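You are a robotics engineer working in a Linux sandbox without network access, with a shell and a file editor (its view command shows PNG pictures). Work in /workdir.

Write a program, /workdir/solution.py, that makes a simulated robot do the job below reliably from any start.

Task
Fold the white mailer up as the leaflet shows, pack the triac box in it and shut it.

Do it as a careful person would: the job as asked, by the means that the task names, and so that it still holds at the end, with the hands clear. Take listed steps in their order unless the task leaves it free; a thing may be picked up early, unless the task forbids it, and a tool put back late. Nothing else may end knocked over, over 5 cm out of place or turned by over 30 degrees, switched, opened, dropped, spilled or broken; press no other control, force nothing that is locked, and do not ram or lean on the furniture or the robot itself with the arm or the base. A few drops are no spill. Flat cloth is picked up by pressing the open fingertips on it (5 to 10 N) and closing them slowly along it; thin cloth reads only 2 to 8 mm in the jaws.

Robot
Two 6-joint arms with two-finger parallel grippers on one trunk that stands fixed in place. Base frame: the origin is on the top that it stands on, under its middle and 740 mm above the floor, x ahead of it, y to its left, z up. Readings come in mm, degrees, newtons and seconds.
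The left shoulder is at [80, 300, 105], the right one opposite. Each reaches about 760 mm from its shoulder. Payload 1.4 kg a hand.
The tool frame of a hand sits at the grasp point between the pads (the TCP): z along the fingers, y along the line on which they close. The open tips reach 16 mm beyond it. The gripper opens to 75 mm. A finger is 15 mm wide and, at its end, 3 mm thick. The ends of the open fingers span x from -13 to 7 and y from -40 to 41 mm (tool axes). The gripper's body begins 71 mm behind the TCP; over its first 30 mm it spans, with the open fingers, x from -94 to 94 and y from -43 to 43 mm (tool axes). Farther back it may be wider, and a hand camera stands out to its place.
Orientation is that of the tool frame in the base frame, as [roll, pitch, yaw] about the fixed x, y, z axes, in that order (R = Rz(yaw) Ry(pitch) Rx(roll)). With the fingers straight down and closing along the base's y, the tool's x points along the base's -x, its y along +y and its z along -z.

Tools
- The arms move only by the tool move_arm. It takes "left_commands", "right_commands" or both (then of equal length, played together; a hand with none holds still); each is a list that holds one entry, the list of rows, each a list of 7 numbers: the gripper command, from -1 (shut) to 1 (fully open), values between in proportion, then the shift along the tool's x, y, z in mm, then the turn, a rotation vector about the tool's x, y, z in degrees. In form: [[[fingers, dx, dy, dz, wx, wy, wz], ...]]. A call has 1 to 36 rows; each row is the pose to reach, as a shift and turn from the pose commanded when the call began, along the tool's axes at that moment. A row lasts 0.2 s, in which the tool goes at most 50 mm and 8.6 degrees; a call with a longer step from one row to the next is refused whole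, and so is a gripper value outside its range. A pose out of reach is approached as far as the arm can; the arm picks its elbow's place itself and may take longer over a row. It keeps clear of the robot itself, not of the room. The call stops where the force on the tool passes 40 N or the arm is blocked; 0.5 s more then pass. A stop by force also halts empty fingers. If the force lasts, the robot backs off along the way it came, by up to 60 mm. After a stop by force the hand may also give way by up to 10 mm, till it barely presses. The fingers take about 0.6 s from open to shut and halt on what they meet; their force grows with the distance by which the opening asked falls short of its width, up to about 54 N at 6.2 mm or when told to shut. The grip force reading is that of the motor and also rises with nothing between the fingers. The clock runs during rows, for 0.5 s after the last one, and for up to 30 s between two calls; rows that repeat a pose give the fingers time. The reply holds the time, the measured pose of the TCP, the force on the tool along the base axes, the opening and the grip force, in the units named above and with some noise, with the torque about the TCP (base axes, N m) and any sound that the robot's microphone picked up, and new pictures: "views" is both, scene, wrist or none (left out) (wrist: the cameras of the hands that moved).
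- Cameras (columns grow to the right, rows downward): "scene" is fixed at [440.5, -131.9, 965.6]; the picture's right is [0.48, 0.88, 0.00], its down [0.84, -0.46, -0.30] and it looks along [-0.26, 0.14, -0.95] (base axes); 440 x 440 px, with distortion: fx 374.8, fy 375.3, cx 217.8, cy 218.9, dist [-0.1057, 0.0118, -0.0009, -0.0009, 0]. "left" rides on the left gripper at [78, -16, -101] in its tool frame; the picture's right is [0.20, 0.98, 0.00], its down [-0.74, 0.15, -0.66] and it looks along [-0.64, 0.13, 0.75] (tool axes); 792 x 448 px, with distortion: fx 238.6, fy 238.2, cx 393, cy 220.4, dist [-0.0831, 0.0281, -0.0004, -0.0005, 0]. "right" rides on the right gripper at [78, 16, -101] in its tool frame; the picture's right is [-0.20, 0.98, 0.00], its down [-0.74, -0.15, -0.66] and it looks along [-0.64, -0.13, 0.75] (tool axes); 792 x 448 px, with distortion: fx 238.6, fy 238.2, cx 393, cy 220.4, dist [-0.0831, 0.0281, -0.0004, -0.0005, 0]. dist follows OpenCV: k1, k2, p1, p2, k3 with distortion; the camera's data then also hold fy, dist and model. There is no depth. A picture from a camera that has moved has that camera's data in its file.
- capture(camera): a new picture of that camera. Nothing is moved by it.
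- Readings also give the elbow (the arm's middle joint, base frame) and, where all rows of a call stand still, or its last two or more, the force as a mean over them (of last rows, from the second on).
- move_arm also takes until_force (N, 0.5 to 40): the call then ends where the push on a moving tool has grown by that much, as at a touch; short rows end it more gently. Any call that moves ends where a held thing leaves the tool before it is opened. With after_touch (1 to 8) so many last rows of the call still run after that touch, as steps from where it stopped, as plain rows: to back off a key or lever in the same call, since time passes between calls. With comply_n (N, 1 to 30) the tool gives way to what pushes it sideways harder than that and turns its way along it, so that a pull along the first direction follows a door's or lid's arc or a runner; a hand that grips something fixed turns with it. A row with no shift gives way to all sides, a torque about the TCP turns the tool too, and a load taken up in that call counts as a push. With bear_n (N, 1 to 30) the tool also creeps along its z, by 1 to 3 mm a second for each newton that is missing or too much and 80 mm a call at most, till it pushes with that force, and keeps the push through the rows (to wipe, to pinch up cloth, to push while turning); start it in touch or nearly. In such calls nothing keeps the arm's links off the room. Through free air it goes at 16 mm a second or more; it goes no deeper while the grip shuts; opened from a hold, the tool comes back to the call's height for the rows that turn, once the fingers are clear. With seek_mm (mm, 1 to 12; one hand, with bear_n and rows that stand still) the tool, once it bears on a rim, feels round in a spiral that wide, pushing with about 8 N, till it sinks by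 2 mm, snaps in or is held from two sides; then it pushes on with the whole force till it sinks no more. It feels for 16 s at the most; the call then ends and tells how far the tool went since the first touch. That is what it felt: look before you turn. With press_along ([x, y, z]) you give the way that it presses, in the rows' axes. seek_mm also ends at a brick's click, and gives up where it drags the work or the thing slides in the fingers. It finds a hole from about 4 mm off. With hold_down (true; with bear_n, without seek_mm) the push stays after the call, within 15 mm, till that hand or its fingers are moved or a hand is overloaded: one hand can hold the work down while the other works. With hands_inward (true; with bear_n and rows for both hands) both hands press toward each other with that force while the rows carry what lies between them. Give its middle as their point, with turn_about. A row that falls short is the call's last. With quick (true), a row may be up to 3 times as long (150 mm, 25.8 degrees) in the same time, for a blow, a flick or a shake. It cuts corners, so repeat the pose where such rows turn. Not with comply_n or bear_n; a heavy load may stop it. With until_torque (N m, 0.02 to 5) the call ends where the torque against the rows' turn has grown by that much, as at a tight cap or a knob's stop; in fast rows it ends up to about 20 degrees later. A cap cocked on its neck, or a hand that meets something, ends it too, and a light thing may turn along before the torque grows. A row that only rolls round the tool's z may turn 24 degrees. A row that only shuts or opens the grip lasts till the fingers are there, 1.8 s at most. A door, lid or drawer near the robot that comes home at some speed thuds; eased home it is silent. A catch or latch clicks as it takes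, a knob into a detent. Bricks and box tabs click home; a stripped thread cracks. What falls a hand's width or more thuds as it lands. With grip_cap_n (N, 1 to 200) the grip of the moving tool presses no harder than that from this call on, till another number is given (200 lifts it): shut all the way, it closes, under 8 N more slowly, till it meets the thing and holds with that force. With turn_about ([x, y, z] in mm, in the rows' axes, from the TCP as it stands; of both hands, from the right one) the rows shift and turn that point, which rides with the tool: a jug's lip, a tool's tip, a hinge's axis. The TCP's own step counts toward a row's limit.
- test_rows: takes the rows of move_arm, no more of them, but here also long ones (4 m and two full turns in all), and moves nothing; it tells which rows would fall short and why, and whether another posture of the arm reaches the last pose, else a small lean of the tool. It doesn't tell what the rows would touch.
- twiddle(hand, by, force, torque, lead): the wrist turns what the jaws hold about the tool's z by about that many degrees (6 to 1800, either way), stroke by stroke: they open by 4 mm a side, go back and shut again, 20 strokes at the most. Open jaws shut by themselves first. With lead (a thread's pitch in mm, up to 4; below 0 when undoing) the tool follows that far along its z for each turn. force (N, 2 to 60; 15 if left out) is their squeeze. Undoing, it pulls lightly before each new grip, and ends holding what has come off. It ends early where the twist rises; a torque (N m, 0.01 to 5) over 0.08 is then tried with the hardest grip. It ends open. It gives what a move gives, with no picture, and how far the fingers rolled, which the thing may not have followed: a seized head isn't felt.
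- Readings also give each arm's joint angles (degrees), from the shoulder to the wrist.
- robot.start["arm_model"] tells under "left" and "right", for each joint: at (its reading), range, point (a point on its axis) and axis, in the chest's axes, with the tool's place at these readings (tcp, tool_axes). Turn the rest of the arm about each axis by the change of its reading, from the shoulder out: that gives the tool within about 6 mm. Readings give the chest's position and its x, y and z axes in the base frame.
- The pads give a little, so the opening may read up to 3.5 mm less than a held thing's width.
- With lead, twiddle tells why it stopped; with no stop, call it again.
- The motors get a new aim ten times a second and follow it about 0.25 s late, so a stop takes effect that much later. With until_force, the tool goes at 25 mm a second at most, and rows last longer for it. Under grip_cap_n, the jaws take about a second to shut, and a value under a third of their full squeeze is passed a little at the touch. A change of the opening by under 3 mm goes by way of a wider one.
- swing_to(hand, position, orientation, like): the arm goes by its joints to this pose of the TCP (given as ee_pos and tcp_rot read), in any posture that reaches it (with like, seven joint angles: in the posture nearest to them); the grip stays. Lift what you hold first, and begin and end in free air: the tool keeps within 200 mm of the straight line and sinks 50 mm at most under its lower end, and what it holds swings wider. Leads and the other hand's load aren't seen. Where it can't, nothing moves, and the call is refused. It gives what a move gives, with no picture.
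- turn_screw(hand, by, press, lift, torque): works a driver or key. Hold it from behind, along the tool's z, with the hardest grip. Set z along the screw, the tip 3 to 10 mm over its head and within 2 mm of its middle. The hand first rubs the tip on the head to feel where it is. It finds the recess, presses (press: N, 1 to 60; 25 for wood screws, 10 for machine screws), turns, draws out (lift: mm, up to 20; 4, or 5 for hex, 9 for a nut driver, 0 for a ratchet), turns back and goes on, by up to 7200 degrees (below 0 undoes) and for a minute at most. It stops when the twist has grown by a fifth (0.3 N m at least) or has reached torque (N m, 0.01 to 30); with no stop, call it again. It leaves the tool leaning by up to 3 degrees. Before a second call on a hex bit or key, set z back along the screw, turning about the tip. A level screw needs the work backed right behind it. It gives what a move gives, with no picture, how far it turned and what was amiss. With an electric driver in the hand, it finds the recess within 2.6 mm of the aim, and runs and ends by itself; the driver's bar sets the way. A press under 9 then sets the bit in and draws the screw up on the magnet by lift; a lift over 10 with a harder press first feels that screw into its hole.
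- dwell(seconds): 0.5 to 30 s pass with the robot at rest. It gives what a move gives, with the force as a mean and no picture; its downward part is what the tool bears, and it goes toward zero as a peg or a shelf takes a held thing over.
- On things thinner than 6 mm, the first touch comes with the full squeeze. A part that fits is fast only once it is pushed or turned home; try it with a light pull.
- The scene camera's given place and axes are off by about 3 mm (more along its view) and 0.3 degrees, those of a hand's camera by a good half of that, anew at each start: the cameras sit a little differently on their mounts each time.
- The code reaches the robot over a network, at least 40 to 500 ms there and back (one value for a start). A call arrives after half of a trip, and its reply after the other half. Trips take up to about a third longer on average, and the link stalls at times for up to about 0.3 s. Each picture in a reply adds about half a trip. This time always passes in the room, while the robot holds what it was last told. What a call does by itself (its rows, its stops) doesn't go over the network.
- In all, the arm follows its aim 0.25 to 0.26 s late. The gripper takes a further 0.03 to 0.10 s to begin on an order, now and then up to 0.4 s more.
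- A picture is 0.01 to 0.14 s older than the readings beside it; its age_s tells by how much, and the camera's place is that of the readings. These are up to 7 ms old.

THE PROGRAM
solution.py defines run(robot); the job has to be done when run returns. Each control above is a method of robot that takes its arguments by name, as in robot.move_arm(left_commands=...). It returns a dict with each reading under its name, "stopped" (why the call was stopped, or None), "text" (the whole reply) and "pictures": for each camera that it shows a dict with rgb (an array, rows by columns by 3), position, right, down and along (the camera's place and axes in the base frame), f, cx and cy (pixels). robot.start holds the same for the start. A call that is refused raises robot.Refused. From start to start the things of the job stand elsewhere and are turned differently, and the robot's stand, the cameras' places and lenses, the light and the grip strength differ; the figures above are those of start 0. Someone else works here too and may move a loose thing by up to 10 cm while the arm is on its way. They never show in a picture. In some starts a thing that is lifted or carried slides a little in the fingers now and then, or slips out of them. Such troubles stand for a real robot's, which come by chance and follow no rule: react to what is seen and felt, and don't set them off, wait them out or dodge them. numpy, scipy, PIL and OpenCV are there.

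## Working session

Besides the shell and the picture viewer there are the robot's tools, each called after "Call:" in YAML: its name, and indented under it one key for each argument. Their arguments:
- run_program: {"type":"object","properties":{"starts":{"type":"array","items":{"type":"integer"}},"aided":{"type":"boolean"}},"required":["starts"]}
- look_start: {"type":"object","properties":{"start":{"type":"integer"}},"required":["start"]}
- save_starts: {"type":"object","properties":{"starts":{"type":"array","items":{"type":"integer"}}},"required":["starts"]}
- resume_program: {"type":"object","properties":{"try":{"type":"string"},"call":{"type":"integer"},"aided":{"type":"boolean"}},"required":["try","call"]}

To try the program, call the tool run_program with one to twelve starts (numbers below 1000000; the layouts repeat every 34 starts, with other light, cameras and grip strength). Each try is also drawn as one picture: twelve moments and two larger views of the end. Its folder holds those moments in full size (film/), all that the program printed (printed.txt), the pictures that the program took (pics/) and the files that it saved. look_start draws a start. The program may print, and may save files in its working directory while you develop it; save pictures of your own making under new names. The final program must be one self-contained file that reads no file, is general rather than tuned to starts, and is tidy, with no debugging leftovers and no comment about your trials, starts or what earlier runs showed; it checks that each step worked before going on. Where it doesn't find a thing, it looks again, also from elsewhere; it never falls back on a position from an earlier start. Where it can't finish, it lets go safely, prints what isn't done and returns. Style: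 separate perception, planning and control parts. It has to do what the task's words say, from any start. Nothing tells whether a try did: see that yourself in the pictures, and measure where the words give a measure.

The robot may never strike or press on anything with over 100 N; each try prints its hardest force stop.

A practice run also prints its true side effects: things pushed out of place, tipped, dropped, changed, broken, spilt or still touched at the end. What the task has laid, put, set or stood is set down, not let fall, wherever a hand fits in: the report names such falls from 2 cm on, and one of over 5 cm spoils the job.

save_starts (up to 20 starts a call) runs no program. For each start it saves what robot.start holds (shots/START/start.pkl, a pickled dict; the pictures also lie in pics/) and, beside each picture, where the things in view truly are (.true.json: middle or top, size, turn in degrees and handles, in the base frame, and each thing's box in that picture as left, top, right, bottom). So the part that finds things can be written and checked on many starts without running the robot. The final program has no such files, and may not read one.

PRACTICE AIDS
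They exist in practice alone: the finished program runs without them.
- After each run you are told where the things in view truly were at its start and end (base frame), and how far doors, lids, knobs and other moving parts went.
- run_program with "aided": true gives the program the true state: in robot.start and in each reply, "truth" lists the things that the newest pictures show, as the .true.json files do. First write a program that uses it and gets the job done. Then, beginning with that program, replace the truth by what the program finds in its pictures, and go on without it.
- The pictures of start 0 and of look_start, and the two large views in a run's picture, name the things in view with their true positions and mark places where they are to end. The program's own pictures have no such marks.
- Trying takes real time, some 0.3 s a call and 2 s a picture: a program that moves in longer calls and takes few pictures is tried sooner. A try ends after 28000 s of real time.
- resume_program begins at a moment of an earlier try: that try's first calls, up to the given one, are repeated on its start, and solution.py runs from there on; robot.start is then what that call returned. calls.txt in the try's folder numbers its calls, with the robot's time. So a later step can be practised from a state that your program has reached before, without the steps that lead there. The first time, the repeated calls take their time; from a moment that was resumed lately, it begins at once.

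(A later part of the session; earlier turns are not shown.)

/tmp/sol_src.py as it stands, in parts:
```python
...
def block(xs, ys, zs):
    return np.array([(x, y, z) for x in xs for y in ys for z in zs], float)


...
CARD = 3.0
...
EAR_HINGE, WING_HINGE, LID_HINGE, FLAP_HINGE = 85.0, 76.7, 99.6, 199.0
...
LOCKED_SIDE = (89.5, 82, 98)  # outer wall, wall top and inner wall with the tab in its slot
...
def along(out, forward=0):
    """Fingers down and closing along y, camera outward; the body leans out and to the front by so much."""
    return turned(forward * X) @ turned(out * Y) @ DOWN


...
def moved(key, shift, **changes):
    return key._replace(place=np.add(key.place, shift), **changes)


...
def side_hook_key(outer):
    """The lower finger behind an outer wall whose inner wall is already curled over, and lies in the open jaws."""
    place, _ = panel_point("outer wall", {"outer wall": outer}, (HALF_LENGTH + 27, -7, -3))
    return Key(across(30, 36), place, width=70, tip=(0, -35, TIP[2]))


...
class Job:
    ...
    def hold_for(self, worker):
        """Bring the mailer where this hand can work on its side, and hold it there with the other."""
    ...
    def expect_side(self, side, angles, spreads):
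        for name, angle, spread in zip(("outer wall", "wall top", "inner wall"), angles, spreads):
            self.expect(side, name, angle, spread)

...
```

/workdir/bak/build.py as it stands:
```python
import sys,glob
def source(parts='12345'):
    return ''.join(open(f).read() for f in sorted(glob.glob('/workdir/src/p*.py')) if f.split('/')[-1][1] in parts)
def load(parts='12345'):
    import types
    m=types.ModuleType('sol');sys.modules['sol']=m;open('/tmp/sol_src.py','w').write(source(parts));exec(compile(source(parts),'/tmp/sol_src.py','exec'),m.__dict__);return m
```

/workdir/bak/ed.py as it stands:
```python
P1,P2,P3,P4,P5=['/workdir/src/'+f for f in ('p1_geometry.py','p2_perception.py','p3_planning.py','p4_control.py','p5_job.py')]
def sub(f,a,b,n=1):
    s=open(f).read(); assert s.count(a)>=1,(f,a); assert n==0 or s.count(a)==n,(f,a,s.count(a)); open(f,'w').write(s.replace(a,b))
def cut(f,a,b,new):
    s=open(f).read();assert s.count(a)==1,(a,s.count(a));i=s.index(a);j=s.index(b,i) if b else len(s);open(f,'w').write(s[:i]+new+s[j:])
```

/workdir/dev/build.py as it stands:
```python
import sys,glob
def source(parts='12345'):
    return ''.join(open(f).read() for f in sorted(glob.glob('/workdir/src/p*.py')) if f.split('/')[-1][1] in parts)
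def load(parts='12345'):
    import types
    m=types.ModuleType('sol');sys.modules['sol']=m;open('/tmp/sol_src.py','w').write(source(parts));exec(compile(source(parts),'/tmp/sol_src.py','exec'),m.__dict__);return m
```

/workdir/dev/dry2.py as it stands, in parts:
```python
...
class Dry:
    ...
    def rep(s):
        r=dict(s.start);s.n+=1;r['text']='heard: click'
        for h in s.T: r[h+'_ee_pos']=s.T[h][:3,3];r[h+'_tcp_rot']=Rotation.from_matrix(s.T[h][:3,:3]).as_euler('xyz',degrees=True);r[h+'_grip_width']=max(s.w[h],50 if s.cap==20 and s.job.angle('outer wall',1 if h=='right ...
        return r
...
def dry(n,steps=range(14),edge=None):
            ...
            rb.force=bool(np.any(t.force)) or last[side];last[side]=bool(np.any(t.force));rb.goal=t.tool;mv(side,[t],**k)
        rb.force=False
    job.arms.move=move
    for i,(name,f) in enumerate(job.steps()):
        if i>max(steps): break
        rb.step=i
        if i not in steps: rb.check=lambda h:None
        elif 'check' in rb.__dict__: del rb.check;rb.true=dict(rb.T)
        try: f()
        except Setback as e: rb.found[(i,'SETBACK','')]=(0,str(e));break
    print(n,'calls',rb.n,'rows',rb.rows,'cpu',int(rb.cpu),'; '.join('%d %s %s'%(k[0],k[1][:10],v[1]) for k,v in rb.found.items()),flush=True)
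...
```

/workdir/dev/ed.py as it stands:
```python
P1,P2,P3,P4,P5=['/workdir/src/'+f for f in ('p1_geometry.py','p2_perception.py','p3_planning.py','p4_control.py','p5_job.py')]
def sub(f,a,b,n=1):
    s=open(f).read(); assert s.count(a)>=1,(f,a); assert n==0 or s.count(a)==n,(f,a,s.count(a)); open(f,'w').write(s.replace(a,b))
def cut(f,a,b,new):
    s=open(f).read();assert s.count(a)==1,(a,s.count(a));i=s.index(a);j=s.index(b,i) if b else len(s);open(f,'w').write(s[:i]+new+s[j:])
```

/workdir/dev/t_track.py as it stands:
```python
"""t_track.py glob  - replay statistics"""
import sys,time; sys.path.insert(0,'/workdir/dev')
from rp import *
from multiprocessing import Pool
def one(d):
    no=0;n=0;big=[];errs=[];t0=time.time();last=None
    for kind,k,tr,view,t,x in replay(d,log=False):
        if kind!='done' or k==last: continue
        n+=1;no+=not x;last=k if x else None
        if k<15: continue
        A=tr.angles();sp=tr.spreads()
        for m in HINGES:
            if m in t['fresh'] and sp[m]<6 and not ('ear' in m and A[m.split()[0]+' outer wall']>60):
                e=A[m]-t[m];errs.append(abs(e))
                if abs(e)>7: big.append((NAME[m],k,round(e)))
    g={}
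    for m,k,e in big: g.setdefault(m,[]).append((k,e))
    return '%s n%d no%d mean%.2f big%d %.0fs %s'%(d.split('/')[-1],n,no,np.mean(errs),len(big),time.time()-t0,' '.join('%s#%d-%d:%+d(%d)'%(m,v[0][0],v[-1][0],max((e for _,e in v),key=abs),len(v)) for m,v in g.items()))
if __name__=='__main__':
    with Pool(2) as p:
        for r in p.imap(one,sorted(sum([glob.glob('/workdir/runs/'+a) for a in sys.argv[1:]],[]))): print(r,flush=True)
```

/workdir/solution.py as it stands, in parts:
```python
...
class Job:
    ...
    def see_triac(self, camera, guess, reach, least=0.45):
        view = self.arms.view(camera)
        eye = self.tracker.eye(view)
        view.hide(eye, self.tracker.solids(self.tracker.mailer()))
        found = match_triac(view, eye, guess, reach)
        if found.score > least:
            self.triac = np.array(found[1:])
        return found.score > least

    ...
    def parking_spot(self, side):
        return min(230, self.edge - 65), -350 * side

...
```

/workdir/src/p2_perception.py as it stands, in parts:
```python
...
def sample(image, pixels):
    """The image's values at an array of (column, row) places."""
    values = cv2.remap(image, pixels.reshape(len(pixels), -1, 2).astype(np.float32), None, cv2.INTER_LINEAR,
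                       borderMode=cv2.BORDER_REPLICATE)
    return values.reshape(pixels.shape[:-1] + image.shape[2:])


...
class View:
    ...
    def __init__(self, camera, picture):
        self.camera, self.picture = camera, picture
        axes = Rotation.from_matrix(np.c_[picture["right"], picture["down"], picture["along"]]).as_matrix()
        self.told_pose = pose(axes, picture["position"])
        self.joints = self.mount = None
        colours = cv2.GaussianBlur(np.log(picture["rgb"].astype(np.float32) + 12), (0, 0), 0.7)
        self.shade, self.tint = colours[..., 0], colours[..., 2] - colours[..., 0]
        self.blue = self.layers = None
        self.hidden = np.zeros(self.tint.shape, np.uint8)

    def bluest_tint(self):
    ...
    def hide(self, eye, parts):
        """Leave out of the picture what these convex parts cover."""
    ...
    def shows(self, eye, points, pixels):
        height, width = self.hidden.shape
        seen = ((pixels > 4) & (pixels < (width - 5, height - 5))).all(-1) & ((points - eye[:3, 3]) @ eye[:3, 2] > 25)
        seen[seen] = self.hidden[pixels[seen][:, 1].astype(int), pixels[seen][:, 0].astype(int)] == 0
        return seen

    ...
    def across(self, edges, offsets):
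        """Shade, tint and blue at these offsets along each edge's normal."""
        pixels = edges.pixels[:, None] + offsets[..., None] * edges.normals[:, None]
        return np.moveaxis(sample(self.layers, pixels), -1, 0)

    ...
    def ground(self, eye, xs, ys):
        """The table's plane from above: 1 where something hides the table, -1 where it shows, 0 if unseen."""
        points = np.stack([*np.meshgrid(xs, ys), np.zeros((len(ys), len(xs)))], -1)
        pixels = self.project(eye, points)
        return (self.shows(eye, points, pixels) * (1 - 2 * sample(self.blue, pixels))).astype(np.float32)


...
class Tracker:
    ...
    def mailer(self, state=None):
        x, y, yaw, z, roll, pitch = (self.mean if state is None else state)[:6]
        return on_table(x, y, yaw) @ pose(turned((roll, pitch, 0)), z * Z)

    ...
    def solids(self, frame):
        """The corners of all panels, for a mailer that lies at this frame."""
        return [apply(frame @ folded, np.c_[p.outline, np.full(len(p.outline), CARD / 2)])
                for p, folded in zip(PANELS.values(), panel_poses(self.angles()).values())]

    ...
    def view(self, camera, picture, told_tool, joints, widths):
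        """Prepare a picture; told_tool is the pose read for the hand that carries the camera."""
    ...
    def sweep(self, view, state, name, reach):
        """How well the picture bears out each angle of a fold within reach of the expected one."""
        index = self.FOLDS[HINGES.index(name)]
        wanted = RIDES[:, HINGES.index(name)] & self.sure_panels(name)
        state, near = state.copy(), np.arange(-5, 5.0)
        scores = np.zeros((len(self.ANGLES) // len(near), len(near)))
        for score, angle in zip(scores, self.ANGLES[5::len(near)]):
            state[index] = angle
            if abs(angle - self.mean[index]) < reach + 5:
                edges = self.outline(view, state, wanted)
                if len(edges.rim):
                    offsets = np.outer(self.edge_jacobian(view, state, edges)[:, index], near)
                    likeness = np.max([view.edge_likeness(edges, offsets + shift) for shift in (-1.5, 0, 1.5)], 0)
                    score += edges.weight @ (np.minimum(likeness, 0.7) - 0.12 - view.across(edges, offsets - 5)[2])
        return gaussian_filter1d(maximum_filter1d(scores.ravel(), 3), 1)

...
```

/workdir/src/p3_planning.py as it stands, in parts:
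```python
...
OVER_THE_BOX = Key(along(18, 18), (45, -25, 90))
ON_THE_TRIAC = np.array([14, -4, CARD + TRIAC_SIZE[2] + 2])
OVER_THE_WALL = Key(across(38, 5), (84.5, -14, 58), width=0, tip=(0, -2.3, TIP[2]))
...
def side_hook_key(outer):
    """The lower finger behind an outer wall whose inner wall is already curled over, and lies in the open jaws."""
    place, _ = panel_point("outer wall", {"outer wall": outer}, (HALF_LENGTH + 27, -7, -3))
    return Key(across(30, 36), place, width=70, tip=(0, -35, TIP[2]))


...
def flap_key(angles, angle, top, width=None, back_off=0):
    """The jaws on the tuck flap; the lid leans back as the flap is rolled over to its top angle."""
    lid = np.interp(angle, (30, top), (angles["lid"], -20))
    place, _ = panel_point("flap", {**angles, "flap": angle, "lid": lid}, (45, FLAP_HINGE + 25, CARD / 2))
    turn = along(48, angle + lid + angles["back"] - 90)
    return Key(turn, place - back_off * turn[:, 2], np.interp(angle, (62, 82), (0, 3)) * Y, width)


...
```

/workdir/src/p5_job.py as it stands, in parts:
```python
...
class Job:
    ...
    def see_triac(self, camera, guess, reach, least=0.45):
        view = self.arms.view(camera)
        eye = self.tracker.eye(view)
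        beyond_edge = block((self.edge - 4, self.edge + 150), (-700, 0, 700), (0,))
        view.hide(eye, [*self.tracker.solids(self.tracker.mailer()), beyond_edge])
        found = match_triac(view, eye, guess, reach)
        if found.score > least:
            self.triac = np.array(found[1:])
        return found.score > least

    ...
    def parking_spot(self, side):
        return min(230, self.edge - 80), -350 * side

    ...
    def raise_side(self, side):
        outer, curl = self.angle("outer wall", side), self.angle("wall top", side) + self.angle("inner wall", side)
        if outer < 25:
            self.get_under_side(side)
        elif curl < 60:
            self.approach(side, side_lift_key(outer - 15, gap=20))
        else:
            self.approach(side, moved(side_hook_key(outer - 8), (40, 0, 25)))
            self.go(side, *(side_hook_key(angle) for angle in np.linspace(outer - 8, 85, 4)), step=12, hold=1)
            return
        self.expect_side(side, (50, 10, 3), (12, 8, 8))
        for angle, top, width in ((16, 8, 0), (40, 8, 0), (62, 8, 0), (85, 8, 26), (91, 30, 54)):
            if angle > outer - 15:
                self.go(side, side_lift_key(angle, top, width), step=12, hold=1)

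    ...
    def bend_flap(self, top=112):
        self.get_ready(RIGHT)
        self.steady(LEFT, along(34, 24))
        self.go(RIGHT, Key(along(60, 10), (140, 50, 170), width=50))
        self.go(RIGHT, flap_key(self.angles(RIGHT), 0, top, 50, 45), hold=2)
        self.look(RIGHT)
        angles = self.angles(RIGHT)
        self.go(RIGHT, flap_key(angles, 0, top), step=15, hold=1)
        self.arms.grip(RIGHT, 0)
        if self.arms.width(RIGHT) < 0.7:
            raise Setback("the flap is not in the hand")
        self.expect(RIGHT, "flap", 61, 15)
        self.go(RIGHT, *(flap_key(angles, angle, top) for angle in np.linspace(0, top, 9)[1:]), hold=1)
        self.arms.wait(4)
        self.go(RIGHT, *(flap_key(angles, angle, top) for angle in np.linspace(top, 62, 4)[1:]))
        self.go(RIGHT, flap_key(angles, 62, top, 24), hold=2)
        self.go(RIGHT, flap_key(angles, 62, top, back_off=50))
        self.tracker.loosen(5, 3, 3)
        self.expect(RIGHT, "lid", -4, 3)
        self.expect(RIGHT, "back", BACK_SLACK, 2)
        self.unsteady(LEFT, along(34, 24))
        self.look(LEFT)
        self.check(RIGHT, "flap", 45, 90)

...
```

```bash
cd /workdir; export OMP_NUM_THREADS=1; python - <<'E'
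import sys; sys.path.insert(0,'dev')
from ed import *
sub(P3,"across(30, 36), place, width=70","across(24, 36), place, width=70")
sub(P5,"moved(side_hook_key(outer - 8), (40, 0, 25))","moved(side_hook_key(outer - 8), (25, 0, 22))")
sub(P5,"""        beyond_edge = block((self.edge - 4, self.edge + 150), (-700, 0, 700), (0,))
        view.hide(eye, [*self.tracker.solids(self.tracker.mailer()), beyond_edge])""","""        view.hide(eye, self.tracker.solids(self.tracker.mailer()))
        view.table_end = self.edge - 4""")
sub(P2,"        self.blue = self.layers = None\n","        self.blue = self.layers = None\n        self.table_end = np.inf\n")
sub(P2,"""        return (self.shows(eye, points, pixels) * (1 - 2 * sample(self.blue, pixels))).astype(np.float32)""",
"""        seen = self.shows(eye, points, pixels) & (xs < self.table_end)
        return (seen * (1 - 2 * sample(self.blue, pixels))).astype(np.float32)""")
E
python dev/t_track.py "054_*" "051_*" > /tmp/a.txt; sed -i 's/wanted = RIDES\[:, HINGES.index(name)\] & self.sure_panels(name)/wanted = self.sure_panels(name)/' src/p2_perception.py;  python dev/t_track.py "054_*" "051_*" > /tmp/b.txt; paste -d'\n' /tmp/a.txt /tmp/b.txt | cut -c4-150
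```

```text
_start34 n10 no0 mean0.01 big0 2s 
_start34 n10 no0 mean0.01 big0 1s 
_start35 n96 no6 mean0.73 big0 16s 
_start35 n96 no6 mean0.79 big4 19s B#93-93:+8(1) lo#242-246:-13(3)
_start36 n82 no0 mean1.08 big3 11s lbe#91-116:+11(3)
_start36 n82 no0 mean1.07 big3 14s lbe#91-116:+11(3)
_start42 n79 no0 mean0.60 big0 13s 
_start42 n79 no0 mean0.57 big0 15s 
_start44 n84 no2 mean0.94 big0 14s 
_start44 n84 no2 mean0.92 big0 17s 
_start46 n89 no0 mean1.53 big21 16s lw#254-302:+10(4) rt#311-360:+8(11) ri#311-311:-7(1) rw#375-384:-11(4) L#460-460:-8(1)
_start46 n89 no0 mean1.54 big23 16s lw#243-302:+12(7) rt#311-360:+8(11) ri#311-311:-7(1) rw#375-379:-8(3) L#460-460:+15(1)
_start49 n81 no0 mean0.80 big0 15s 
_start49 n81 no0 mean0.80 big0 13s 
_start54 n11 no0 mean0.01 big0 2s 
_start54 n11 no0 mean0.01 big0 1s 
_start55 n42 no0 mean0.80 big0 9s 
_start55 n42 no0 mean0.81 big0 8s 
_start59 n41 no1 mean0.76 big0 9s 
_start59 n41 no1 mean0.75 big0 7s 
_start60 n44 no0 mean0.86 big1 8s B#66-66:+9(1)
_start60 n44 no0 mean0.91 big4 8s B#66-66:+9(1) lfe#116-120:-9(2) lo#222-222:+7(1)
_start62 n76 no1 mean1.73 big19 14s lfe#112-115:+12(2) rw#204-248:+18(12) L#206-206:-7(1) lw#239-248:+8(3) B#362-362:+10(1)
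_start62 n76 no1 mean1.78 big20 14s lfe#112-115:+12(2) rw#204-248:+18(12) L#206-206:-7(1) lw#239-291:+12(4) B#362-362:+10(1)
_start34 n51 no19 mean6.89 big50 12s lbe#94-184:+63(17) B#101-107:-49(6) L#106-107:-23(3) F#129-184:+104(18) rbe#144-153:+23(4) lfe#181-184:-10(2)
_start34 n51 no20 mean6.03 big58 11s lbe#94-169:+63(17) B#101-172:-49(10) L#106-172:-24(7) F#129-165:+103(12) rbe#144-153:+23(4) T#168-172:-8(4) lo
_start35 n83 no0 mean0.94 big1 14s B#63-63:+8(1)
_start35 n83 no0 mean0.93 big1 13s B#63-63:+8(1)
_start45 n56 no45 mean5.39 big49 19s F#34-54:-47(15) rfe#34-48:-31(11) ro#34-54:-26(13) rt#34-44:-8(5) rbe#50-54:+16(4) rw#53-53:+33(1)
_start45 n56 no45 mean5.39 big49 19s F#34-54:-47(15) rfe#34-48:-31(11) ro#34-54:-26(13) rt#34-44:-8(5) rbe#50-54:+16(4) rw#53-53:+33(1)
_start46 n50 no23 mean1.42 big13 14s rbe#111-117:+11(5) B#116-136:-39(8)
_start46 n50 no23 mean1.42 big13 12s rbe#111-117:+11(5) B#116-136:-40(8)
_start49 n84 no0 mean0.90 big0 14s 
_start49 n84 no0 mean0.89 big0 13s 
_start52 n105 no11 mean1.96 big44 20s rw#206-455:+66(15) L#208-432:-55(17) B#405-432:-9(7) T#430-430:-7(2) F#432-432:-9(2) lw#448-448:-7(1)
_start52 n105 no11 mean1.94 big43 23s rw#206-455:+66(14) L#208-453:-54(19) B#405-432:-10(5) T#430-430:-7(1) F#432-432:-8(1) lw#448-453:-9(3)
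_start54 n88 no1 mean1.72 big79 14s lt#207-426:-12(40) li#207-426:+13(39)
_start54 n88 no1 mean1.71 big79 14s lt#207-426:-12(40) li#207-426:+13(39)
_start55 n83 no0 mean1.04 big5 15s lw#226-240:+11(5)
_start55 n83 no0 mean1.03 big5 15s lw#226-240:+11(5)
_start57 n86 no0 mean0.72 big0 13s 
_start57 n86 no0 mean0.72 big0 13s 
_start59 n88 no1 mean0.71 big1 16s lw#308-308:+13(1)
_start59 n88 no1 mean0.72 big1 16s L#446-446:+15(1)
_start60 n53 no2 mean1.27 big14 9s lbe#84-84:-8(1) rw#120-128:-10(2) lt#209-232:+15(5) li#209-232:-10(6)
_start60 n53 no2 mean1.27 big14 10s lbe#84-84:-8(1) rw#120-128:-10(2) lt#209-232:+15(5) li#209-232:-10(6)
_start62 n28 no0 mean0.49 big0 4s 
_start62 n28 no0 mean0.49 big0 3s 
```

```bash
cd /workdir; export OMP_NUM_THREADS=1; sed -i 's/wanted = self.sure_panels(name)$/wanted = RIDES[:, HINGES.index(name)] \& self.sure_panels(name)/' src/p2_perception.py; grep -n "wanted = " src/p2_perception.py; ./o 54 start54 6 | sed -n '/^6#/,/^8#/p' | grep -v "^ #" | cut -c1-130 | tail -24
```

```text
366:        away, wanted = np.zeros(len(root)), self.sure_panels()
399:        wanted = RIDES[:, HINGES.index(name)] & self.sure_panels(name)
 get_#183 L 180,-3,4 e6,-3,-3 F1,-1,-1 w0 lo2 @259,-58,-89 t4
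 get_#184 L 179,-2,12 e5,-2,-4 F1,0,-1 w0 lo4 lt2 li2 @259,-58,-89 t4
 move#185 R 45,-54,26 e3,-3,1 F3,-2,6 w2 F90 B85 lo9 lt4 li4
 move#186 R 43,-53,28 e1,-1,2 F1,-1,10 w2
 rais#188 L 174,-1,28 e5,6,-4 F4,2,0 w0 lo12 lt12 li11
 rais#189 L 147,-5,63 e-2,2,2 F1,1,0 w0 lo41 lt9 li8
 rais#190 L 121,-6,85 e-2,1,4 F1,2,0 w0 lo64
 rais#191 L 85,-9,94 e-4,-2,7 F1,2,1 w26 lo89 lt6 li6
 rais#192 L 63,-8,88 e-4,-1,7 F1,0,2 w53 lbe91 lo91 lt25 li13
 roll#193 L 52,-9,75 e-3,-2,6 F0,0,3 w63 lt49
 roll#194 L 53,-10,51 e3,-3,-5 F0,1,3 w55 lt86 li11
 roll#195 L 54,-9,39 e4,-2,-2 F1,0,3 w46 lt97 li22
 roll#196 L 58,-8,31 e4,-1,-2 F0,1,3 w38 li40
 roll#197 L 58,-7,28 e-1,0,2 F-1,0,1 w31 li46
 roll#198 L 62,-7,24 e-4,0,2 F0,0,1 w28 li55
 roll#199 L 80,-6,26 e-2,1,5 F1,-2,2 w20 lbe93 lt81 li83
 roll#200 L 84,-7,27 e0,0,5 F-2,-1,4 w10 lfe90 lbe90 lt71 li108
 roll#201 L 84,-7,26 e-1,0,4 F1,0,2 w9 lt76 li104
  !#202 heard: click
 roll#202 L 82,-5,22 e-3,2,4 F1,0,16 w10 lt92 li89
 roll#203 L 83,-8,20 e-2,-1,2 F4,-1,1 w10
 roll#205 L 128,-19,99 e-2,1,-1 F-2,0,0 w25
7#211  @256,34,-89 t0 rfe92 rbe90 B92 L1 rw1
8#262  @251,36,-88 t3 rw0 rfe90 ro90 !#291 heard: click ri103 rt78
```

```bash
cd /workdir; export OMP_NUM_THREADS=1; python - <<'E'
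import sys; sys.path.insert(0,'dev')
from ed import *
sub('/workdir/dev/dry2.py',"""        try: f()
""","""        rb.mute=bool(os.environ.get('SCEN')) and i in (6,8)
        if rb.mute:
            job.hold_for(i-7);job.expect_side(i-7,(51,55,65),(1,1,1));es=job.expect_side;job.expect_side=lambda s,a,b:es(s,LOCKED_SIDE if a[0]==70 else a,b)
        try: f()
""")
sub('/workdir/dev/dry2.py',"r['text']='heard: click'","r['text']='' if s.mute else 'heard: click'")
sub('/workdir/dev/dry2.py',"    cap=200\n","    cap=200;mute=False\n")
sub('/workdir/dev/dry2.py',"s.step in(1,9) else 2)","s.step in(1,9) else 9 if s.mute and s.cap<21 else 2)")
E
(SCEN=1 W=1 EDGE=287 python dev/dry2.py "[18]" "range(5,14)" & W=1 python dev/dry2.py "[11,25,10,0]" "range(3)"; wait) | cut -c1-1200
```

```text
11 calls 49 rows 397 cpu 0 
25 calls 63 rows 437 cpu 0 1 park_triac l.J4 4@-437,-58,84
10 calls 50 rows 453 cpu 0 
0 calls 98 rows 580 cpu 1 Traceback (most recent call last):
  File "/workdir/dev/dry2.py", line 119, in <module>
    for n in eval(sys.argv[1]): dry(n,eval(sys.argv[2]) if len(sys.argv)>2 else range(14),int(os.environ.get('EDGE',0)))
                                ~~~^^^^^^^^^^^^^^^^^^^^^^^^^^^^^^^^^^^^^^^^^^^^^^^^^^^^^^^^^^^^^^^^^^^^^^^^^^^^^^^^^^^^^
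  File "/workdir/dev/dry2.py", line 115, in dry
    try: f()
         ~^^
  File "/tmp/sol_src.py", line 1387, in <lambda>
    ("fold the right side wall", lambda: self.fold_side(RIGHT)),
                                         ~~~~~~~~~~~~~~^^^^^^^
  File "/tmp/sol_src.py", line 1833, in fold_side
    self.roll_side_over(side)
    ~~~~~~~~~~~~~~~~~~~^^^^^^
  File "/tmp/sol_src.py", line 1879, in roll_side_over
    self.expect_side(side, (55, 55, 55), (12, 9, 9))
    ~~~~~~~~~~~~~~~~^^^^^^^^^^^^^^^^^^^^^^^^^^^^^^^^
  File "/workdir/dev/dry2.py", line 114, in <lambda>
    job.hold_for(i-7);job.expect_side(i-7,(51,55,65),(1,1,1));es=job.expect_side;job.expect_side=lambda s,a,b:es(s,LOCKED_SIDE if a[0]==70 else a,b)
                                                                                                              ~~^^^^^^^^^^^^^^^^^^^^^^^^^^^^^^^^^^^^
  File "/workdir/dev/dry2.py", line 114, in <lambda>
    job.hold_for(i-7);job.expect_side(i-7,(51,55,65),(1,1,1));es=job.expect_side;job.expect_side=lambda s,a,b:es(s,LOCKED_SIDE if a[0]==70 else a,b)
                                                                                                              ~~^^^^^^^^^^^^^^^^^^^^^^^^^^^^^^^^^^^^
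  File "/workdir/dev/dry2.py", line 114, in <lambda>
    job.hold_for(i-7);job.expect_side(i-7,(51,55,65),(1,1,1));es=job.expect_side;job.expect_side=lambda s,a,b:es(s,LOCKED_SIDE if a[0]==70 else a,b)
                                                                                                              ~~^^^^^^^^^^^^^^^^^^^^^^^^^^^^^^^^^^^^
  [Previous line repeated 992 more times]
RecursionError: maximum recursion depth exceeded
```

```bash
cd /workdir; export OMP_NUM_THREADS=1; sed -i 's/es=job.expect_side;job.expect_side=lambda s,a,b:es(s,/job.expect_side=lambda s,a,b:Job.expect_side(job,s,/' dev/dry2.py
(SCEN=1 W=1 EDGE=287 python dev/dry2.py "[18]" "range(5,14)" & W=1 python dev/dry2.py "[1,2,3,4,5,6,7,8,9,12,13,14,15,16,17]" "range(3)" | grep -v "cpu [0-9] $"; wait) | cut -c1-1200
```

```text
18 calls 647 rows 4914 cpu 20 5 ~fold_ear l.cam 99@174,-46,67; 5 fold_ear l.wall -1@106,14,70; 6 ~raise_sid l.lo 5@94,-18,58; 6 ~raise_sid l.lt 4@94,-18,58; 6 ~raise_sid l.li 6@94,-18,58; 6 roll_side_ l.motor 13@79,-7,21; 6 roll_side_ l.cmotor 16@85,-7,18; 6 roll_side_ l.cpost 5@85,-7,18; 7 ~fold_ear r.cam 95@137,-74,59; 8 roll_side_ r.motor 16@79,-7,21; 8 roll_side_ r.cmotor 17@82,-7,21; 9 ~pick_tria l.wall 0@320,-44,84; 9 pick_triac l.wall 0@320,-44,9; 9 pick_triac l.cam 62@320,-44,9; 9 put_triac_ l.cam 63@320,-44,18; 12 bend_flap r.motor 24@45,63,164; 12 bend_flap r.hands 2@45,78,140; 13 ~press_sid l.cam 98@125,-27,96
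1 calls 84 rows 546 cpu 0 2 drag r.J4 2@-9,-247,45
2 calls 84 rows 519 cpu 0 2 drag r.J4 3@39,-182,45
14 calls 97 rows 580 cpu 0 1 park_triac l.J4 4@-447,-109,84; 2 drag r.J4 4@107,-178,45
15 calls 99 rows 617 cpu 0 1 ~pick_tria l.post 18@-229,70,84; 1 pick_triac l.post 17@-229,70,72; 1 park_triac l.post 18@-229,70,18; 1 park_triac l.cam 80@-431,-133,18; 2 drag r.J4 4@109,-207,45
17 calls 62 rows 490 cpu 0 1 park_triac l.J4 4@-495,-73,84
```

```bash
cd /workdir; export OMP_NUM_THREADS=1; python - <<'E'
import sys; sys.path.insert(0,'dev')
from ed import *
sub(P5,"min(230, self.edge - 80)","min(230, self.edge - 65)")
sub(P5,"(25, 0, 22))","(28, 0, 30))")
sub(P3,"np.array([14, -4, CARD","np.array([17, -4, CARD")
sub(P5,"along(34, 24)","along(38, 24)",0)
sub(P3,"(45, FLAP_HINGE + 25, CARD / 2)","(49, FLAP_HINGE + 25, CARD / 2)")
E
(W=1 EDGE=287 python dev/dry2.py "[18]" "range(9,14)" & W=1 python dev/dry2.py "[4]" "range(9,14)"; wait) | cut -c1-700; ./mk tries=3
```

```text
18 calls 646 rows 5558 cpu 18 9 ~pick_tria l.wall 0@320,-29,84; 9 pick_triac l.wall 0@320,-29,49; 9 pick_triac l.cam 75@320,-29,9; 9 put_triac_ l.cam 76@320,-29,18; 12 bend_flap r.hands 14@49,78,140; 13 ~press_sid l.cam 98@125,-27,96
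4 calls 650 rows 5734 cpu 19 9 pick_triac l.cam 82@320,-25,9; 9 put_triac_ l.cam 83@320,-25,18; 12 bend_flap r.hands 14@49,78,140
```

Call:
run_program:
  starts: [34,45,62,60,73,75,82,84,85,87,92,97]
  aided: true

```text
start 34: the program ran to its end; ended at 803 s after 298 calls; force stops 0; side effects: none; picture: runs/055_start34/film.png
truly, at the start (base frame, mm): white mailer middle [207.0, -106.0, 2.0], turned 72.0 degrees; triac box middle [95.0, 148.0, 14.0], turned -159.0 degrees; white mailer inside top [203.0, -105.0, 3.0], turned 72.0 degrees; white mailer left front ear middle [243.0, -231.0, 2.0], turned to -0.0 degrees (shut 90.0, open 0.0); white mailer front wall middle [278.0, -130.0, 2.0], turned to 0.0 degrees (shut 90.0, open 0.0); white mailer left outer wall middle [171.0, -213.0, 2.0], turned to -0.0 degrees (shut 90.0, open 0.0); white mailer left wall top middle [162.0, -239.0, 2.0], turned to -0.0 degrees (shut 90.0, open 0.0); white mailer left inner wall middle [154.0, -264.0, 2.0], turned to 0.0 degrees (shut 90.0, open 0.0); white mailer right inner wall middle [259.0, 52.0, 2.0], turned to 0.0 degrees (shut 90.0, open 0.0); white mailer right front ear middle [311.0, -28.0, 2.0], turned to -0.0 degrees (shut 90.0, open 0.0); white mailer right wall top middle [251.0, 27.0, 2.0], turned to 0.0 degrees (shut 90.0, open 0.0); white mailer left back ear middle [103.0, -184.0, 2.0], turned to 0.0 degrees (shut 90.0, open 0.0); white mailer right outer wall middle [242.0, 1.0, 2.0], turned to -0.0 degrees (shut 90.0, open 0.0); white mailer back wall middle [135.0, -82.0, 2.0], turned to -0.0 degrees (shut 90.0, open 0.0); white mailer right back ear middle [170.0, 19.0, 2.0], turned to 0.0 degrees (shut 90.0, open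 0.0); white mailer left lid wing middle [34.0, -148.0, 2.0], turned to 0.0 degrees (shut 90.0, open 0.0)
truly, at the end (base frame, mm): white mailer middle [247.0, -62.0, 2.0], turned -91.0 degrees; triac box middle [238.0, 336.0, 14.0], turned -1.0 degrees; white mailer inside top [251.0, -62.0, 3.0], turned -91.0 degrees; white mailer right lid wing middle [296.0, -158.0, 101.0], turned to 0.0 degrees (shut 90.0, open 0.0); white mailer right inner wall middle [243.0, -229.0, 2.0], turned to -0.0 degrees (shut 90.0, open 0.0); white mailer right back ear middle [311.0, -165.0, 24.0], turned to -40.9 degrees (shut 90.0, open 0.0); white mailer right wall top middle [244.0, -202.0, 2.0], turned to -0.0 degrees (shut 90.0, open 0.0); white mailer right outer wall middle [245.0, -175.0, 2.0], turned to 0.2 degrees (shut 90.0, open 0.0); white mailer right front ear middle [188.0, -168.0, 24.0], turned to -8.5 degrees (shut 90.0, open 0.0); white mailer left inner wall middle [252.0, 104.0, 2.0], turned to -0.0 degrees (shut 90.0, open 0.0); white mailer tuck flap middle [298.0, -64.0, 170.0], turned to 0.0 degrees (shut 90.0, open 0.0); white mailer lid middle [299.0, -63.0, 100.0], turned to 0.3 degrees (shut 90.0, open 0.0); white mailer left lid wing middle [301.0, 31.0, 101.0], turned to 0.9 degrees (shut 90.0, open 0.0); white mailer left wall top middle [251.0, 78.0, 2.0], turned to -0.0 degrees (shut 90.0, open 0.0); white mailer left back ear middle [316.0, 38.0, 24.0], turned to -40.9 degrees (shut 90.0, open 0.0); white mailer back wall middle [299.0, -63.0, 26.0], turned to 90.0 degrees (shut 90.0, open 0.0)
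truly, parts that move: white mailer left front ear turns from 90 (shut) to 0 (open) degrees: -0 at the start, -20.7 to 153.3 on the way, 91.3 at the end; white mailer front wall turns from 90 (shut) to 0 (open) degrees: 0 at the start, 0 to 143.5 on the way, 85.8 at the end; white mailer left outer wall turns from 90 (shut) to 0 (open) degrees: -0 at the start, -0.1 to 0.3 on the way, 0.1 at the end; white mailer left wall top turns from 90 (shut) to 0 (open) degrees: -0 at the start, -0 to -0 on the way, -0 at the end; white mailer left inner wall turns from 90 (shut) to 0 (open) degrees: 0 at the start, 0 to 0 on the way, -0 at the end; white mailer right inner wall turns from 90 (shut) to 0 (open) degrees: 0 at the start, 0 to 0 on the way, -0 at the end; white mailer right front ear turns from 90 (shut) to 0 (open) degrees: -0 at the start, -20.7 to -0 on the way, -8.5 at the end; white mailer right wall top turns from 90 (shut) to 0 (open) degrees: 0 at the start, 0 to 0 on the way, -0 at the end

start 45: the program ran to its end; ended at 1070 s after 448 calls; force stops 0; side effects: none; picture: runs/055_start45/film.png
truly, at the start (base frame, mm): white mailer middle [182.0, 118.0, 2.0], turned 106.0 degrees; triac box middle [71.0, 448.0, 14.0], turned 177.0 degrees; white mailer inside top [178.0, 117.0, 3.0], turned 106.0 degrees; white mailer right front ear middle [223.0, 242.0, 2.0], turned to -0.0 degrees (shut 90.0, open 0.0); white mailer front wall middle [254.0, 139.0, 2.0], turned to 0.0 degrees (shut 90.0, open 0.0); white mailer right outer wall middle [151.0, 226.0, 2.0], turned to -0.0 degrees (shut 90.0, open 0.0); white mailer right wall top middle [143.0, 253.0, 2.0], turned to 0.0 degrees (shut 90.0, open 0.0); white mailer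 right inner wall middle [136.0, 278.0, 2.0], turned to 0.0 degrees (shut 90.0, open 0.0); white mailer left front ear middle [283.0, 36.0, 2.0], turned to -0.0 degrees (shut 90.0, open 0.0); white mailer left inner wall middle [228.0, -42.0, 2.0], turned to 0.0 degrees (shut 90.0, open 0.0); white mailer right back ear middle [81.0, 201.0, 2.0], turned to 0.0 degrees (shut 90.0, open 0.0); white mailer left wall top middle [221.0, -16.0, 2.0], turned to -0.0 degrees (shut 90.0, open 0.0); white mailer left outer wall middle [213.0, 10.0, 2.0], turned to -0.0 degrees (shut 90.0, open 0.0); white mailer back wall middle [109.0, 97.0, 2.0], turned to -0.0 degrees (shut 90.0, open 0.0); white mailer left back ear middle [140.0, -5.0, 2.0], turned to 0.0 degrees (shut 90.0, open 0.0); white mailer right lid wing middle [11.0, 167.0, 2.0], turned to 0.0 degrees (shut 90.0, open 0.0)
truly, at the end (base frame, mm): white mailer middle [249.0, 41.0, 2.0], turned -84.0 degrees; triac box middle [238.0, 45.0, 17.0], turned 96.0 degrees; white mailer inside top [253.0, 41.0, 3.0], turned -84.0 degrees; white mailer left wall top middle [240.0, 125.0, 50.0], turned to 79.9 degrees (shut 90.0, open 0.0); white mailer left outer wall middle [240.0, 129.0, 26.0], turned to 89.5 degrees (shut 90.0, open 0.0); white mailer left lid wing middle [241.0, 114.0, 31.0], turned to 100.9 degrees (shut 90.0, open 0.0); white mailer right wall top middle [257.0, -44.0, 50.0], turned to 79.9 degrees (shut 90.0, open 0.0); white mailer right back ear middle [286.0, -41.0, 24.0], turned to 89.5 degrees (shut 90.0, open 0.0); white mailer right outer wall middle [257.0, -47.0, 26.0], turned to 89.5 degrees (shut 90.0, open 0.0); white mailer right inner wall middle [257.0, -40.0, 28.0], turned to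 99.1 degrees (shut 90.0, open 0.0); white mailer right lid wing middle [256.0, -33.0, 31.0], turned to 100.9 degrees (shut 90.0, open 0.0); white mailer back wall middle [299.0, 46.0, 26.0], turned to 91.6 degrees (shut 90.0, open 0.0); white mailer lid middle [249.0, 41.0, 47.0], turned to 90.9 degrees (shut 90.0, open 0.0); white mailer tuck flap middle [200.0, 36.0, 25.0], turned to 88.6 degrees (shut 90.0, open 0.0); white mailer front wall middle [196.0, 35.0, 25.0], turned to 87.9 degrees (shut 90.0, open 0.0)
truly, parts that move: white mailer right front ear turns from 90 (shut) to 0 (open) degrees: -0 at the start, -24.9 to 153.3 on the way, 89.4 at the end; white mailer front wall turns from 90 (shut) to 0 (open) degrees: 0 at the start, 0 to 145 on the way, 87.9 at the end; white mailer right outer wall turns from 90 (shut) to 0 (open) degrees: -0 at the start, -0.1 to 90.6 on the way, 89.5 at the end; white mailer right wall top turns from 90 (shut) to 0 (open) degrees: 0 at the start, 0 to 99 on the way, 79.9 at the end; white mailer right inner wall turns from 90 (shut) to 0 (open) degrees: 0 at the start, 0 to 114.7 on the way, 99.1 at the end; white mailer left front ear turns from 90 (shut) to 0 (open) degrees: -0 at the start, -24.9 to 151.7 on the way, 90.1 at the end; white mailer left inner wall turns from 90 (shut) to 0 (open) degrees: 0 at the start, 0 to 114.2 on the way, 99.1 at the end; white mailer right back ear turns from 90 (shut) to 0 (open) degrees: 0 at the start, -52.8 to 154.6 on the way, 89.5 at the end

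start 62: the program ran to its end; ended at 932 s after 413 calls; force stops 0; side effects: none; picture: runs/055_start62/film.png
truly, at the start (base frame, mm): white mailer middle [115.0, 99.0, 2.0], turned 91.0 degrees; triac box middle [161.0, 436.0, 14.0], turned -159.0 degrees; white mailer inside top [111.0, 99.0, 3.0], turned 91.0 degrees; white mailer right inner wall middle [111.0, 265.0, 2.0], turned to 0.0 degrees (shut 90.0, open 0.0); white mailer right wall top middle [111.0, 239.0, 2.0], turned to 0.0 degrees (shut 90.0, open 0.0); white mailer right outer wall middle [112.0, 211.0, 2.0], turned to -0.0 degrees (shut 90.0, open 0.0); white mailer right back ear middle [38.0, 204.0, 2.0], turned to 0.0 degrees (shut 90.0, open 0.0); white mailer left inner wall middle [119.0, -67.0, 2.0], turned to 0.0 degrees (shut 90.0, open 0.0); white mailer right front ear middle [186.0, 208.0, 2.0], turned to -0.0 degrees (shut 90.0, open 0.0); white mailer left wall top middle [118.0, -41.0, 2.0], turned to -0.0 degrees (shut 90.0, open 0.0); white mailer right lid wing middle [-38.0, 189.0, 2.0], turned to 0.0 degrees (shut 90.0, open 0.0); white mailer left outer wall middle [117.0, -14.0, 2.0], turned to -0.0 degrees (shut 90.0, open 0.0)
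truly, at the end (base frame, mm): white mailer middle [260.0, 27.0, 2.0], turned -86.0 degrees; triac box middle [248.0, 33.0, 17.0], turned 93.0 degrees; white mailer inside top [264.0, 28.0, 3.0], turned -86.0 degrees; white mailer left wall top middle [254.0, 112.0, 49.0], turned to 93.1 degrees (shut 90.0, open 0.0); white mailer left outer wall middle [254.0, 116.0, 26.0], turned to 89.4 degrees (shut 90.0, open 0.0); white mailer left inner wall middle [254.0, 109.0, 26.0], turned to 86.1 degrees (shut 90.0, open 0.0); white mailer left lid wing middle [255.0, 101.0, 31.0], turned to 100.6 degrees (shut 90.0, open 0.0); white mailer left front ear middle [223.0, 110.0, 25.0], turned to 89.5 degrees (shut 90.0, open 0.0); white mailer right wall top middle [266.0, -58.0, 50.0], turned to 80.0 degrees (shut 90.0, open 0.0); white mailer right back ear middle [294.0, -56.0, 24.0], turned to 89.4 degrees (shut 90.0, open 0.0); white mailer right outer wall middle [266.0, -61.0, 26.0], turned to 89.5 degrees (shut 90.0, open 0.0); white mailer right inner wall middle [265.0, -54.0, 27.0], turned to 99.0 degrees (shut 90.0, open 0.0); white mailer right lid wing middle [265.0, -46.0, 31.0], turned to 100.9 degrees (shut 90.0, open 0.0); white mailer back wall middle [311.0, 31.0, 26.0], turned to 91.6 degrees (shut 90.0, open 0.0); white mailer lid middle [260.0, 27.0, 47.0], turned to 90.9 degrees (shut 90.0, open 0.0); white mailer tuck flap middle [211.0, 24.0, 25.0], turned to 88.5 degrees (shut 90.0, open 0.0)
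truly, parts that move: white mailer right inner wall turns from 90 (shut) to 0 (open) degrees: 0 at the start, 0 to 115 on the way, 99 at the end; white mailer right wall top turns from 90 (shut) to 0 (open) degrees: 0 at the start, 0 to 98.7 on the way, 80 at the end; white mailer right outer wall turns from 90 (shut) to 0 (open) degrees: -0 at the start, -0 to 90.6 on the way, 89.5 at the end; white mailer right back ear turns from 90 (shut) to 0 (open) degrees: 0 at the start, -34.5 to 152.8 on the way, 89.4 at the end; white mailer left inner wall turns from 90 (shut) to 0 (open) degrees: 0 at the start, 0 to 114 on the way, 86.1 at the end; white mailer right front ear turns from 90 (shut) to 0 (open) degrees: -0 at the start, -55.4 to 151.6 on the way, 89.5 at the end; white mailer left wall top turns from 90 (shut) to 0 (open) degrees: -0 at the start, -0 to 98.6 on the way, 93.1 at the end; white mailer right lid wing turns from 90 (shut) to 0 (open) degrees: 0 at the start, 0 to 172 on the way, 100.9 at the end

start 60: the program ran to its end; ended at 1045 s after 428 calls; force stops 0; side effects: none; picture: runs/055_start60/film.png
truly, at the start (base frame, mm): white mailer middle [197.0, -137.0, 2.0], turned 107.0 degrees; white mailer inside top [194.0, -138.0, 3.0], turned 107.0 degrees; white mailer left front ear middle [300.0, -218.0, 2.0], turned to -0.0 degrees (shut 90.0, open 0.0); white mailer left inner wall middle [246.0, -296.0, 2.0], turned to -0.0 degrees (shut 90.0, open 0.0); white mailer left wall top middle [238.0, -271.0, 2.0], turned to -0.0 degrees (shut 90.0, open 0.0); white mailer left outer wall middle [230.0, -245.0, 2.0], turned to -0.0 degrees (shut 90.0, open 0.0); white mailer front wall middle [269.0,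 -115.0, 2.0], turned to 0.0 degrees (shut 90.0, open 0.0); white mailer left back ear middle [158.0, -261.0, 2.0], turned to 0.0 degrees (shut 90.0, open 0.0); white mailer back wall middle [125.0, -159.0, 2.0], turned to -0.0 degrees (shut 90.0, open 0.0); white mailer left lid wing middle [81.0, -271.0, 2.0], turned to 0.0 degrees (shut 90.0, open 0.0); white mailer right front ear middle [237.0, -13.0, 2.0], turned to -0.0 degrees (shut 90.0, open 0.0); white mailer right outer wall middle [165.0, -30.0, 2.0], turned to -0.0 degrees (shut 90.0, open 0.0); white mailer lid middle [54.0, -181.0, 2.0], turned to -0.0 degrees (shut 90.0, open 0.0); white mailer right inner wall middle [149.0, 22.0, 2.0], turned to 0.0 degrees (shut 90.0, open 0.0); white mailer right wall top middle [157.0, -3.0, 2.0], turned to 0.0 degrees (shut 90.0, open 0.0); white mailer right back ear middle [95.0, -56.0, 2.0], turned to 0.0 degrees (shut 90.0, open 0.0)
truly, at the end (base frame, mm): white mailer middle [257.0, 28.0, 2.0], turned -90.0 degrees; triac box middle [248.0, 28.0, 17.0], turned -90.0 degrees; white mailer inside top [261.0, 28.0, 3.0], turned -90.0 degrees; white mailer left wall top middle [256.0, 113.0, 50.0], turned to 79.9 degrees (shut 90.0, open 0.0); white mailer left outer wall middle [256.0, 116.0, 26.0], turned to 89.5 degrees (shut 90.0, open 0.0); white mailer left lid wing middle [256.0, 102.0, 30.0], turned to 101.1 degrees (shut 90.0, open 0.0); white mailer right wall top middle [257.0, -57.0, 50.0], turned to 81.7 degrees (shut 90.0, open 0.0); white mailer right back ear middle [286.0, -57.0, 24.0], turned to 89.4 degrees (shut 90.0, open 0.0); white mailer right outer wall middle [257.0, -61.0, 26.0], turned to 89.5 degrees (shut 90.0, open 0.0);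 white mailer right inner wall middle [257.0, -54.0, 27.0], turned to 97.4 degrees (shut 90.0, open 0.0); white mailer back wall middle [308.0, 28.0, 26.0], turned to 91.6 degrees (shut 90.0, open 0.0); white mailer right lid wing middle [257.0, -46.0, 30.0], turned to 101.2 degrees (shut 90.0, open 0.0); white mailer lid middle [257.0, 28.0, 47.0], turned to 91.0 degrees (shut 90.0, open 0.0); white mailer tuck flap middle [208.0, 27.0, 24.0], turned to 88.5 degrees (shut 90.0, open 0.0); white mailer front wall middle [205.0, 28.0, 25.0], turned to 88.6 degrees (shut 90.0, open 0.0)
truly, parts that move: white mailer left front ear turns from 90 (shut) to 0 (open) degrees: -0 at the start, -23.4 to 153 on the way, 89.4 at the end; white mailer left inner wall turns from 90 (shut) to 0 (open) degrees: -0 at the start, -0 to 117.6 on the way, 99.1 at the end; white mailer left wall top turns from 90 (shut) to 0 (open) degrees: -0 at the start, -0 to 97.4 on the way, 79.9 at the end; white mailer left outer wall turns from 90 (shut) to 0 (open) degrees: -0 at the start, -0.2 to 90.6 on the way, 89.5 at the end; white mailer front wall turns from 90 (shut) to 0 (open) degrees: 0 at the start, 0 to 144.5 on the way, 88.6 at the end; white mailer left back ear turns from 90 (shut) to 0 (open) degrees: 0 at the start, -12.4 to 150.1 on the way, 89.4 at the end; white mailer back wall turns from 90 (shut) to 0 (open) degrees: -0 at the start, -0 to 142 on the way, 91.6 at the end; white mailer left lid wing turns from 90 (shut) to 0 (open) degrees: 0 at the start, 0 to 172 on the way, 101.1 at the end

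start 73: the program ran to its end; ended at 1204 s after 477 calls; force stops 0; side effects: none; picture: runs/055_start73/film.png
truly, at the start (base frame, mm): white mailer middle [218.0, -74.0, 2.0], turned 109.0 degrees; triac box middle [217.0, 225.0, 14.0], turned 59.0 degrees; white mailer inside top [215.0, -75.0, 3.0], turned 109.0 degrees; white mailer left inner wall middle [273.0, -231.0, 2.0], turned to 0.0 degrees (shut 90.0, open 0.0); white mailer left wall top middle [265.0, -206.0, 2.0], turned to -0.0 degrees (shut 90.0, open 0.0); white mailer left front ear middle [324.0, -150.0, 2.0], turned to -0.0 degrees (shut 90.0, open 0.0); white mailer left outer wall middle [255.0, -180.0, 2.0], turned to -0.0 degrees (shut 90.0, open 0.0); white mailer left back ear middle [184.0, -199.0, 2.0], turned to 0.0 degrees (shut 90.0, open 0.0); white mailer front wall middle [289.0, -49.0, 2.0], turned to 0.0 degrees (shut 90.0, open 0.0); white mailer right front ear middle [253.0, 52.0, 2.0], turned to -0.0 degrees (shut 90.0, open 0.0); white mailer left lid wing middle [107.0, -212.0, 2.0], turned to 0.0 degrees (shut 90.0, open 0.0); white mailer right inner wall middle [164.0, 83.0, 2.0], turned to 0.0 degrees (shut 90.0, open 0.0); white mailer back wall middle [147.0, -99.0, 2.0], turned to -0.0 degrees (shut 90.0, open 0.0); white mailer right wall top middle [172.0, 58.0, 2.0], turned to 0.0 degrees (shut 90.0, open 0.0); white mailer right outer wall middle [181.0, 32.0, 2.0], turned to -0.0 degrees (shut 90.0, open 0.0); white mailer lid middle [77.0, -123.0, 2.0], turned to -0.0 degrees (shut 90.0, open 0.0)
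truly, at the end (base frame, mm): white mailer middle [260.0, 26.0, 2.0], turned -91.0 degrees; triac box middle [254.0, 28.0, 17.0], turned 89.0 degrees; white mailer inside top [264.0, 26.0, 3.0], turned -91.0 degrees; white mailer left wall top middle [262.0, 111.0, 49.0], turned to 92.4 degrees (shut 90.0, open 0.0); white mailer left outer wall middle [262.0, 115.0, 26.0], turned to 89.4 degrees (shut 90.0, open 0.0); white mailer left inner wall middle [262.0, 107.0, 26.0], turned to 86.7 degrees (shut 90.0, open 0.0); white mailer left lid wing middle [262.0, 100.0, 31.0], turned to 101.1 degrees (shut 90.0, open 0.0); white mailer left front ear middle [231.0, 112.0, 26.0], turned to 89.5 degrees (shut 90.0, open 0.0); white mailer right wall top middle [258.0, -59.0, 50.0], turned to 80.6 degrees (shut 90.0, open 0.0); white mailer right back ear middle [287.0, -60.0, 24.0], turned to 89.4 degrees (shut 90.0, open 0.0); white mailer right outer wall middle [258.0, -62.0, 26.0], turned to 89.5 degrees (shut 90.0, open 0.0); white mailer right inner wall middle [258.0, -55.0, 27.0], turned to 98.5 degrees (shut 90.0, open 0.0); white mailer back wall middle [311.0, 25.0, 26.0], turned to 91.6 degrees (shut 90.0, open 0.0); white mailer lid middle [260.0, 26.0, 47.0], turned to 90.9 degrees (shut 90.0, open 0.0); white mailer right lid wing middle [258.0, -48.0, 31.0], turned to 101.1 degrees (shut 90.0, open 0.0); white mailer right front ear middle [227.0, -58.0, 26.0], turned to 89.4 degrees (shut 90.0, open 0.0)
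truly, parts that move: white mailer left inner wall turns from 90 (shut) to 0 (open) degrees: 0 at the start, 0 to 113.4 on the way, 86.7 at the end; white mailer left wall top turns from 90 (shut) to 0 (open) degrees: -0 at the start, -0 to 98.8 on the way, 92.4 at the end; white mailer left front ear turns from 90 (shut) to 0 (open) degrees: -0 at the start, -26.3 to 155.8 on the way, 89.5 at the end; white mailer left outer wall turns from 90 (shut) to 0 (open) degrees: -0 at the start, -0.2 to 90.7 on the way, 89.4 at the end; white mailer left back ear turns from 90 (shut) to 0 (open) degrees: 0 at the start, -30 to 148.2 on the way, 89.4 at the end; white mailer front wall turns from 90 (shut) to 0 (open) degrees: 0 at the start, 0 to 145.5 on the way, 85.1 at the end; white mailer right front ear turns from 90 (shut) to 0 (open) degrees: -0 at the start, -26.3 to 152.3 on the way, 89.4 at the end; white mailer left lid wing turns from 90 (shut) to 0 (open) degrees: 0 at the start, 0 to 172 on the way, 101.1 at the end

start 75: the program ran to its end; ended at 1015 s after 439 calls; force stops 0; side effects: none; picture: runs/055_start75/film.png
truly, at the start (base frame, mm): white mailer middle [177.0, -171.0, 2.0], turned 86.0 degrees; triac box middle [195.0, 229.0, 14.0], turned 8.0 degrees; white mailer inside top [173.0, -171.0, 3.0], turned 86.0 degrees; white mailer left front ear middle [244.0, -283.0, 2.0], turned to -0.0 degrees (shut 90.0, open 0.0); white mailer front wall middle [252.0, -176.0, 2.0], turned to 0.0 degrees (shut 90.0, open 0.0); white mailer left outer wall middle [169.0, -283.0, 2.0], turned to -0.0 degrees (shut 90.0, open 0.0); white mailer left wall top middle [167.0, -310.0, 2.0], turned to -0.0 degrees (shut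 90.0, open 0.0); white mailer left inner wall middle [166.0, -337.0, 2.0], turned to 0.0 degrees (shut 90.0, open 0.0); white mailer right front ear middle [259.0, -69.0, 2.0], turned to -0.0 degrees (shut 90.0, open 0.0); white mailer left back ear middle [96.0, -272.0, 2.0], turned to 0.0 degrees (shut 90.0, open 0.0); white mailer right outer wall middle [185.0, -59.0, 2.0], turned to -0.0 degrees (shut 90.0, open 0.0); white mailer back wall middle [102.0, -166.0, 2.0], turned to -0.0 degrees (shut 90.0, open 0.0); white mailer right wall top middle [187.0, -31.0, 2.0], turned to 0.0 degrees (shut 90.0, open 0.0); white mailer right inner wall middle [189.0, -5.0, 2.0], turned to 0.0 degrees (shut 90.0, open 0.0); white mailer right back ear middle [111.0, -59.0, 2.0], turned to 0.0 degrees (shut 90.0, open 0.0); white mailer left lid wing middle [20.0, -254.0, 2.0], turned to 0.0 degrees (shut 90.0, open 0.0)
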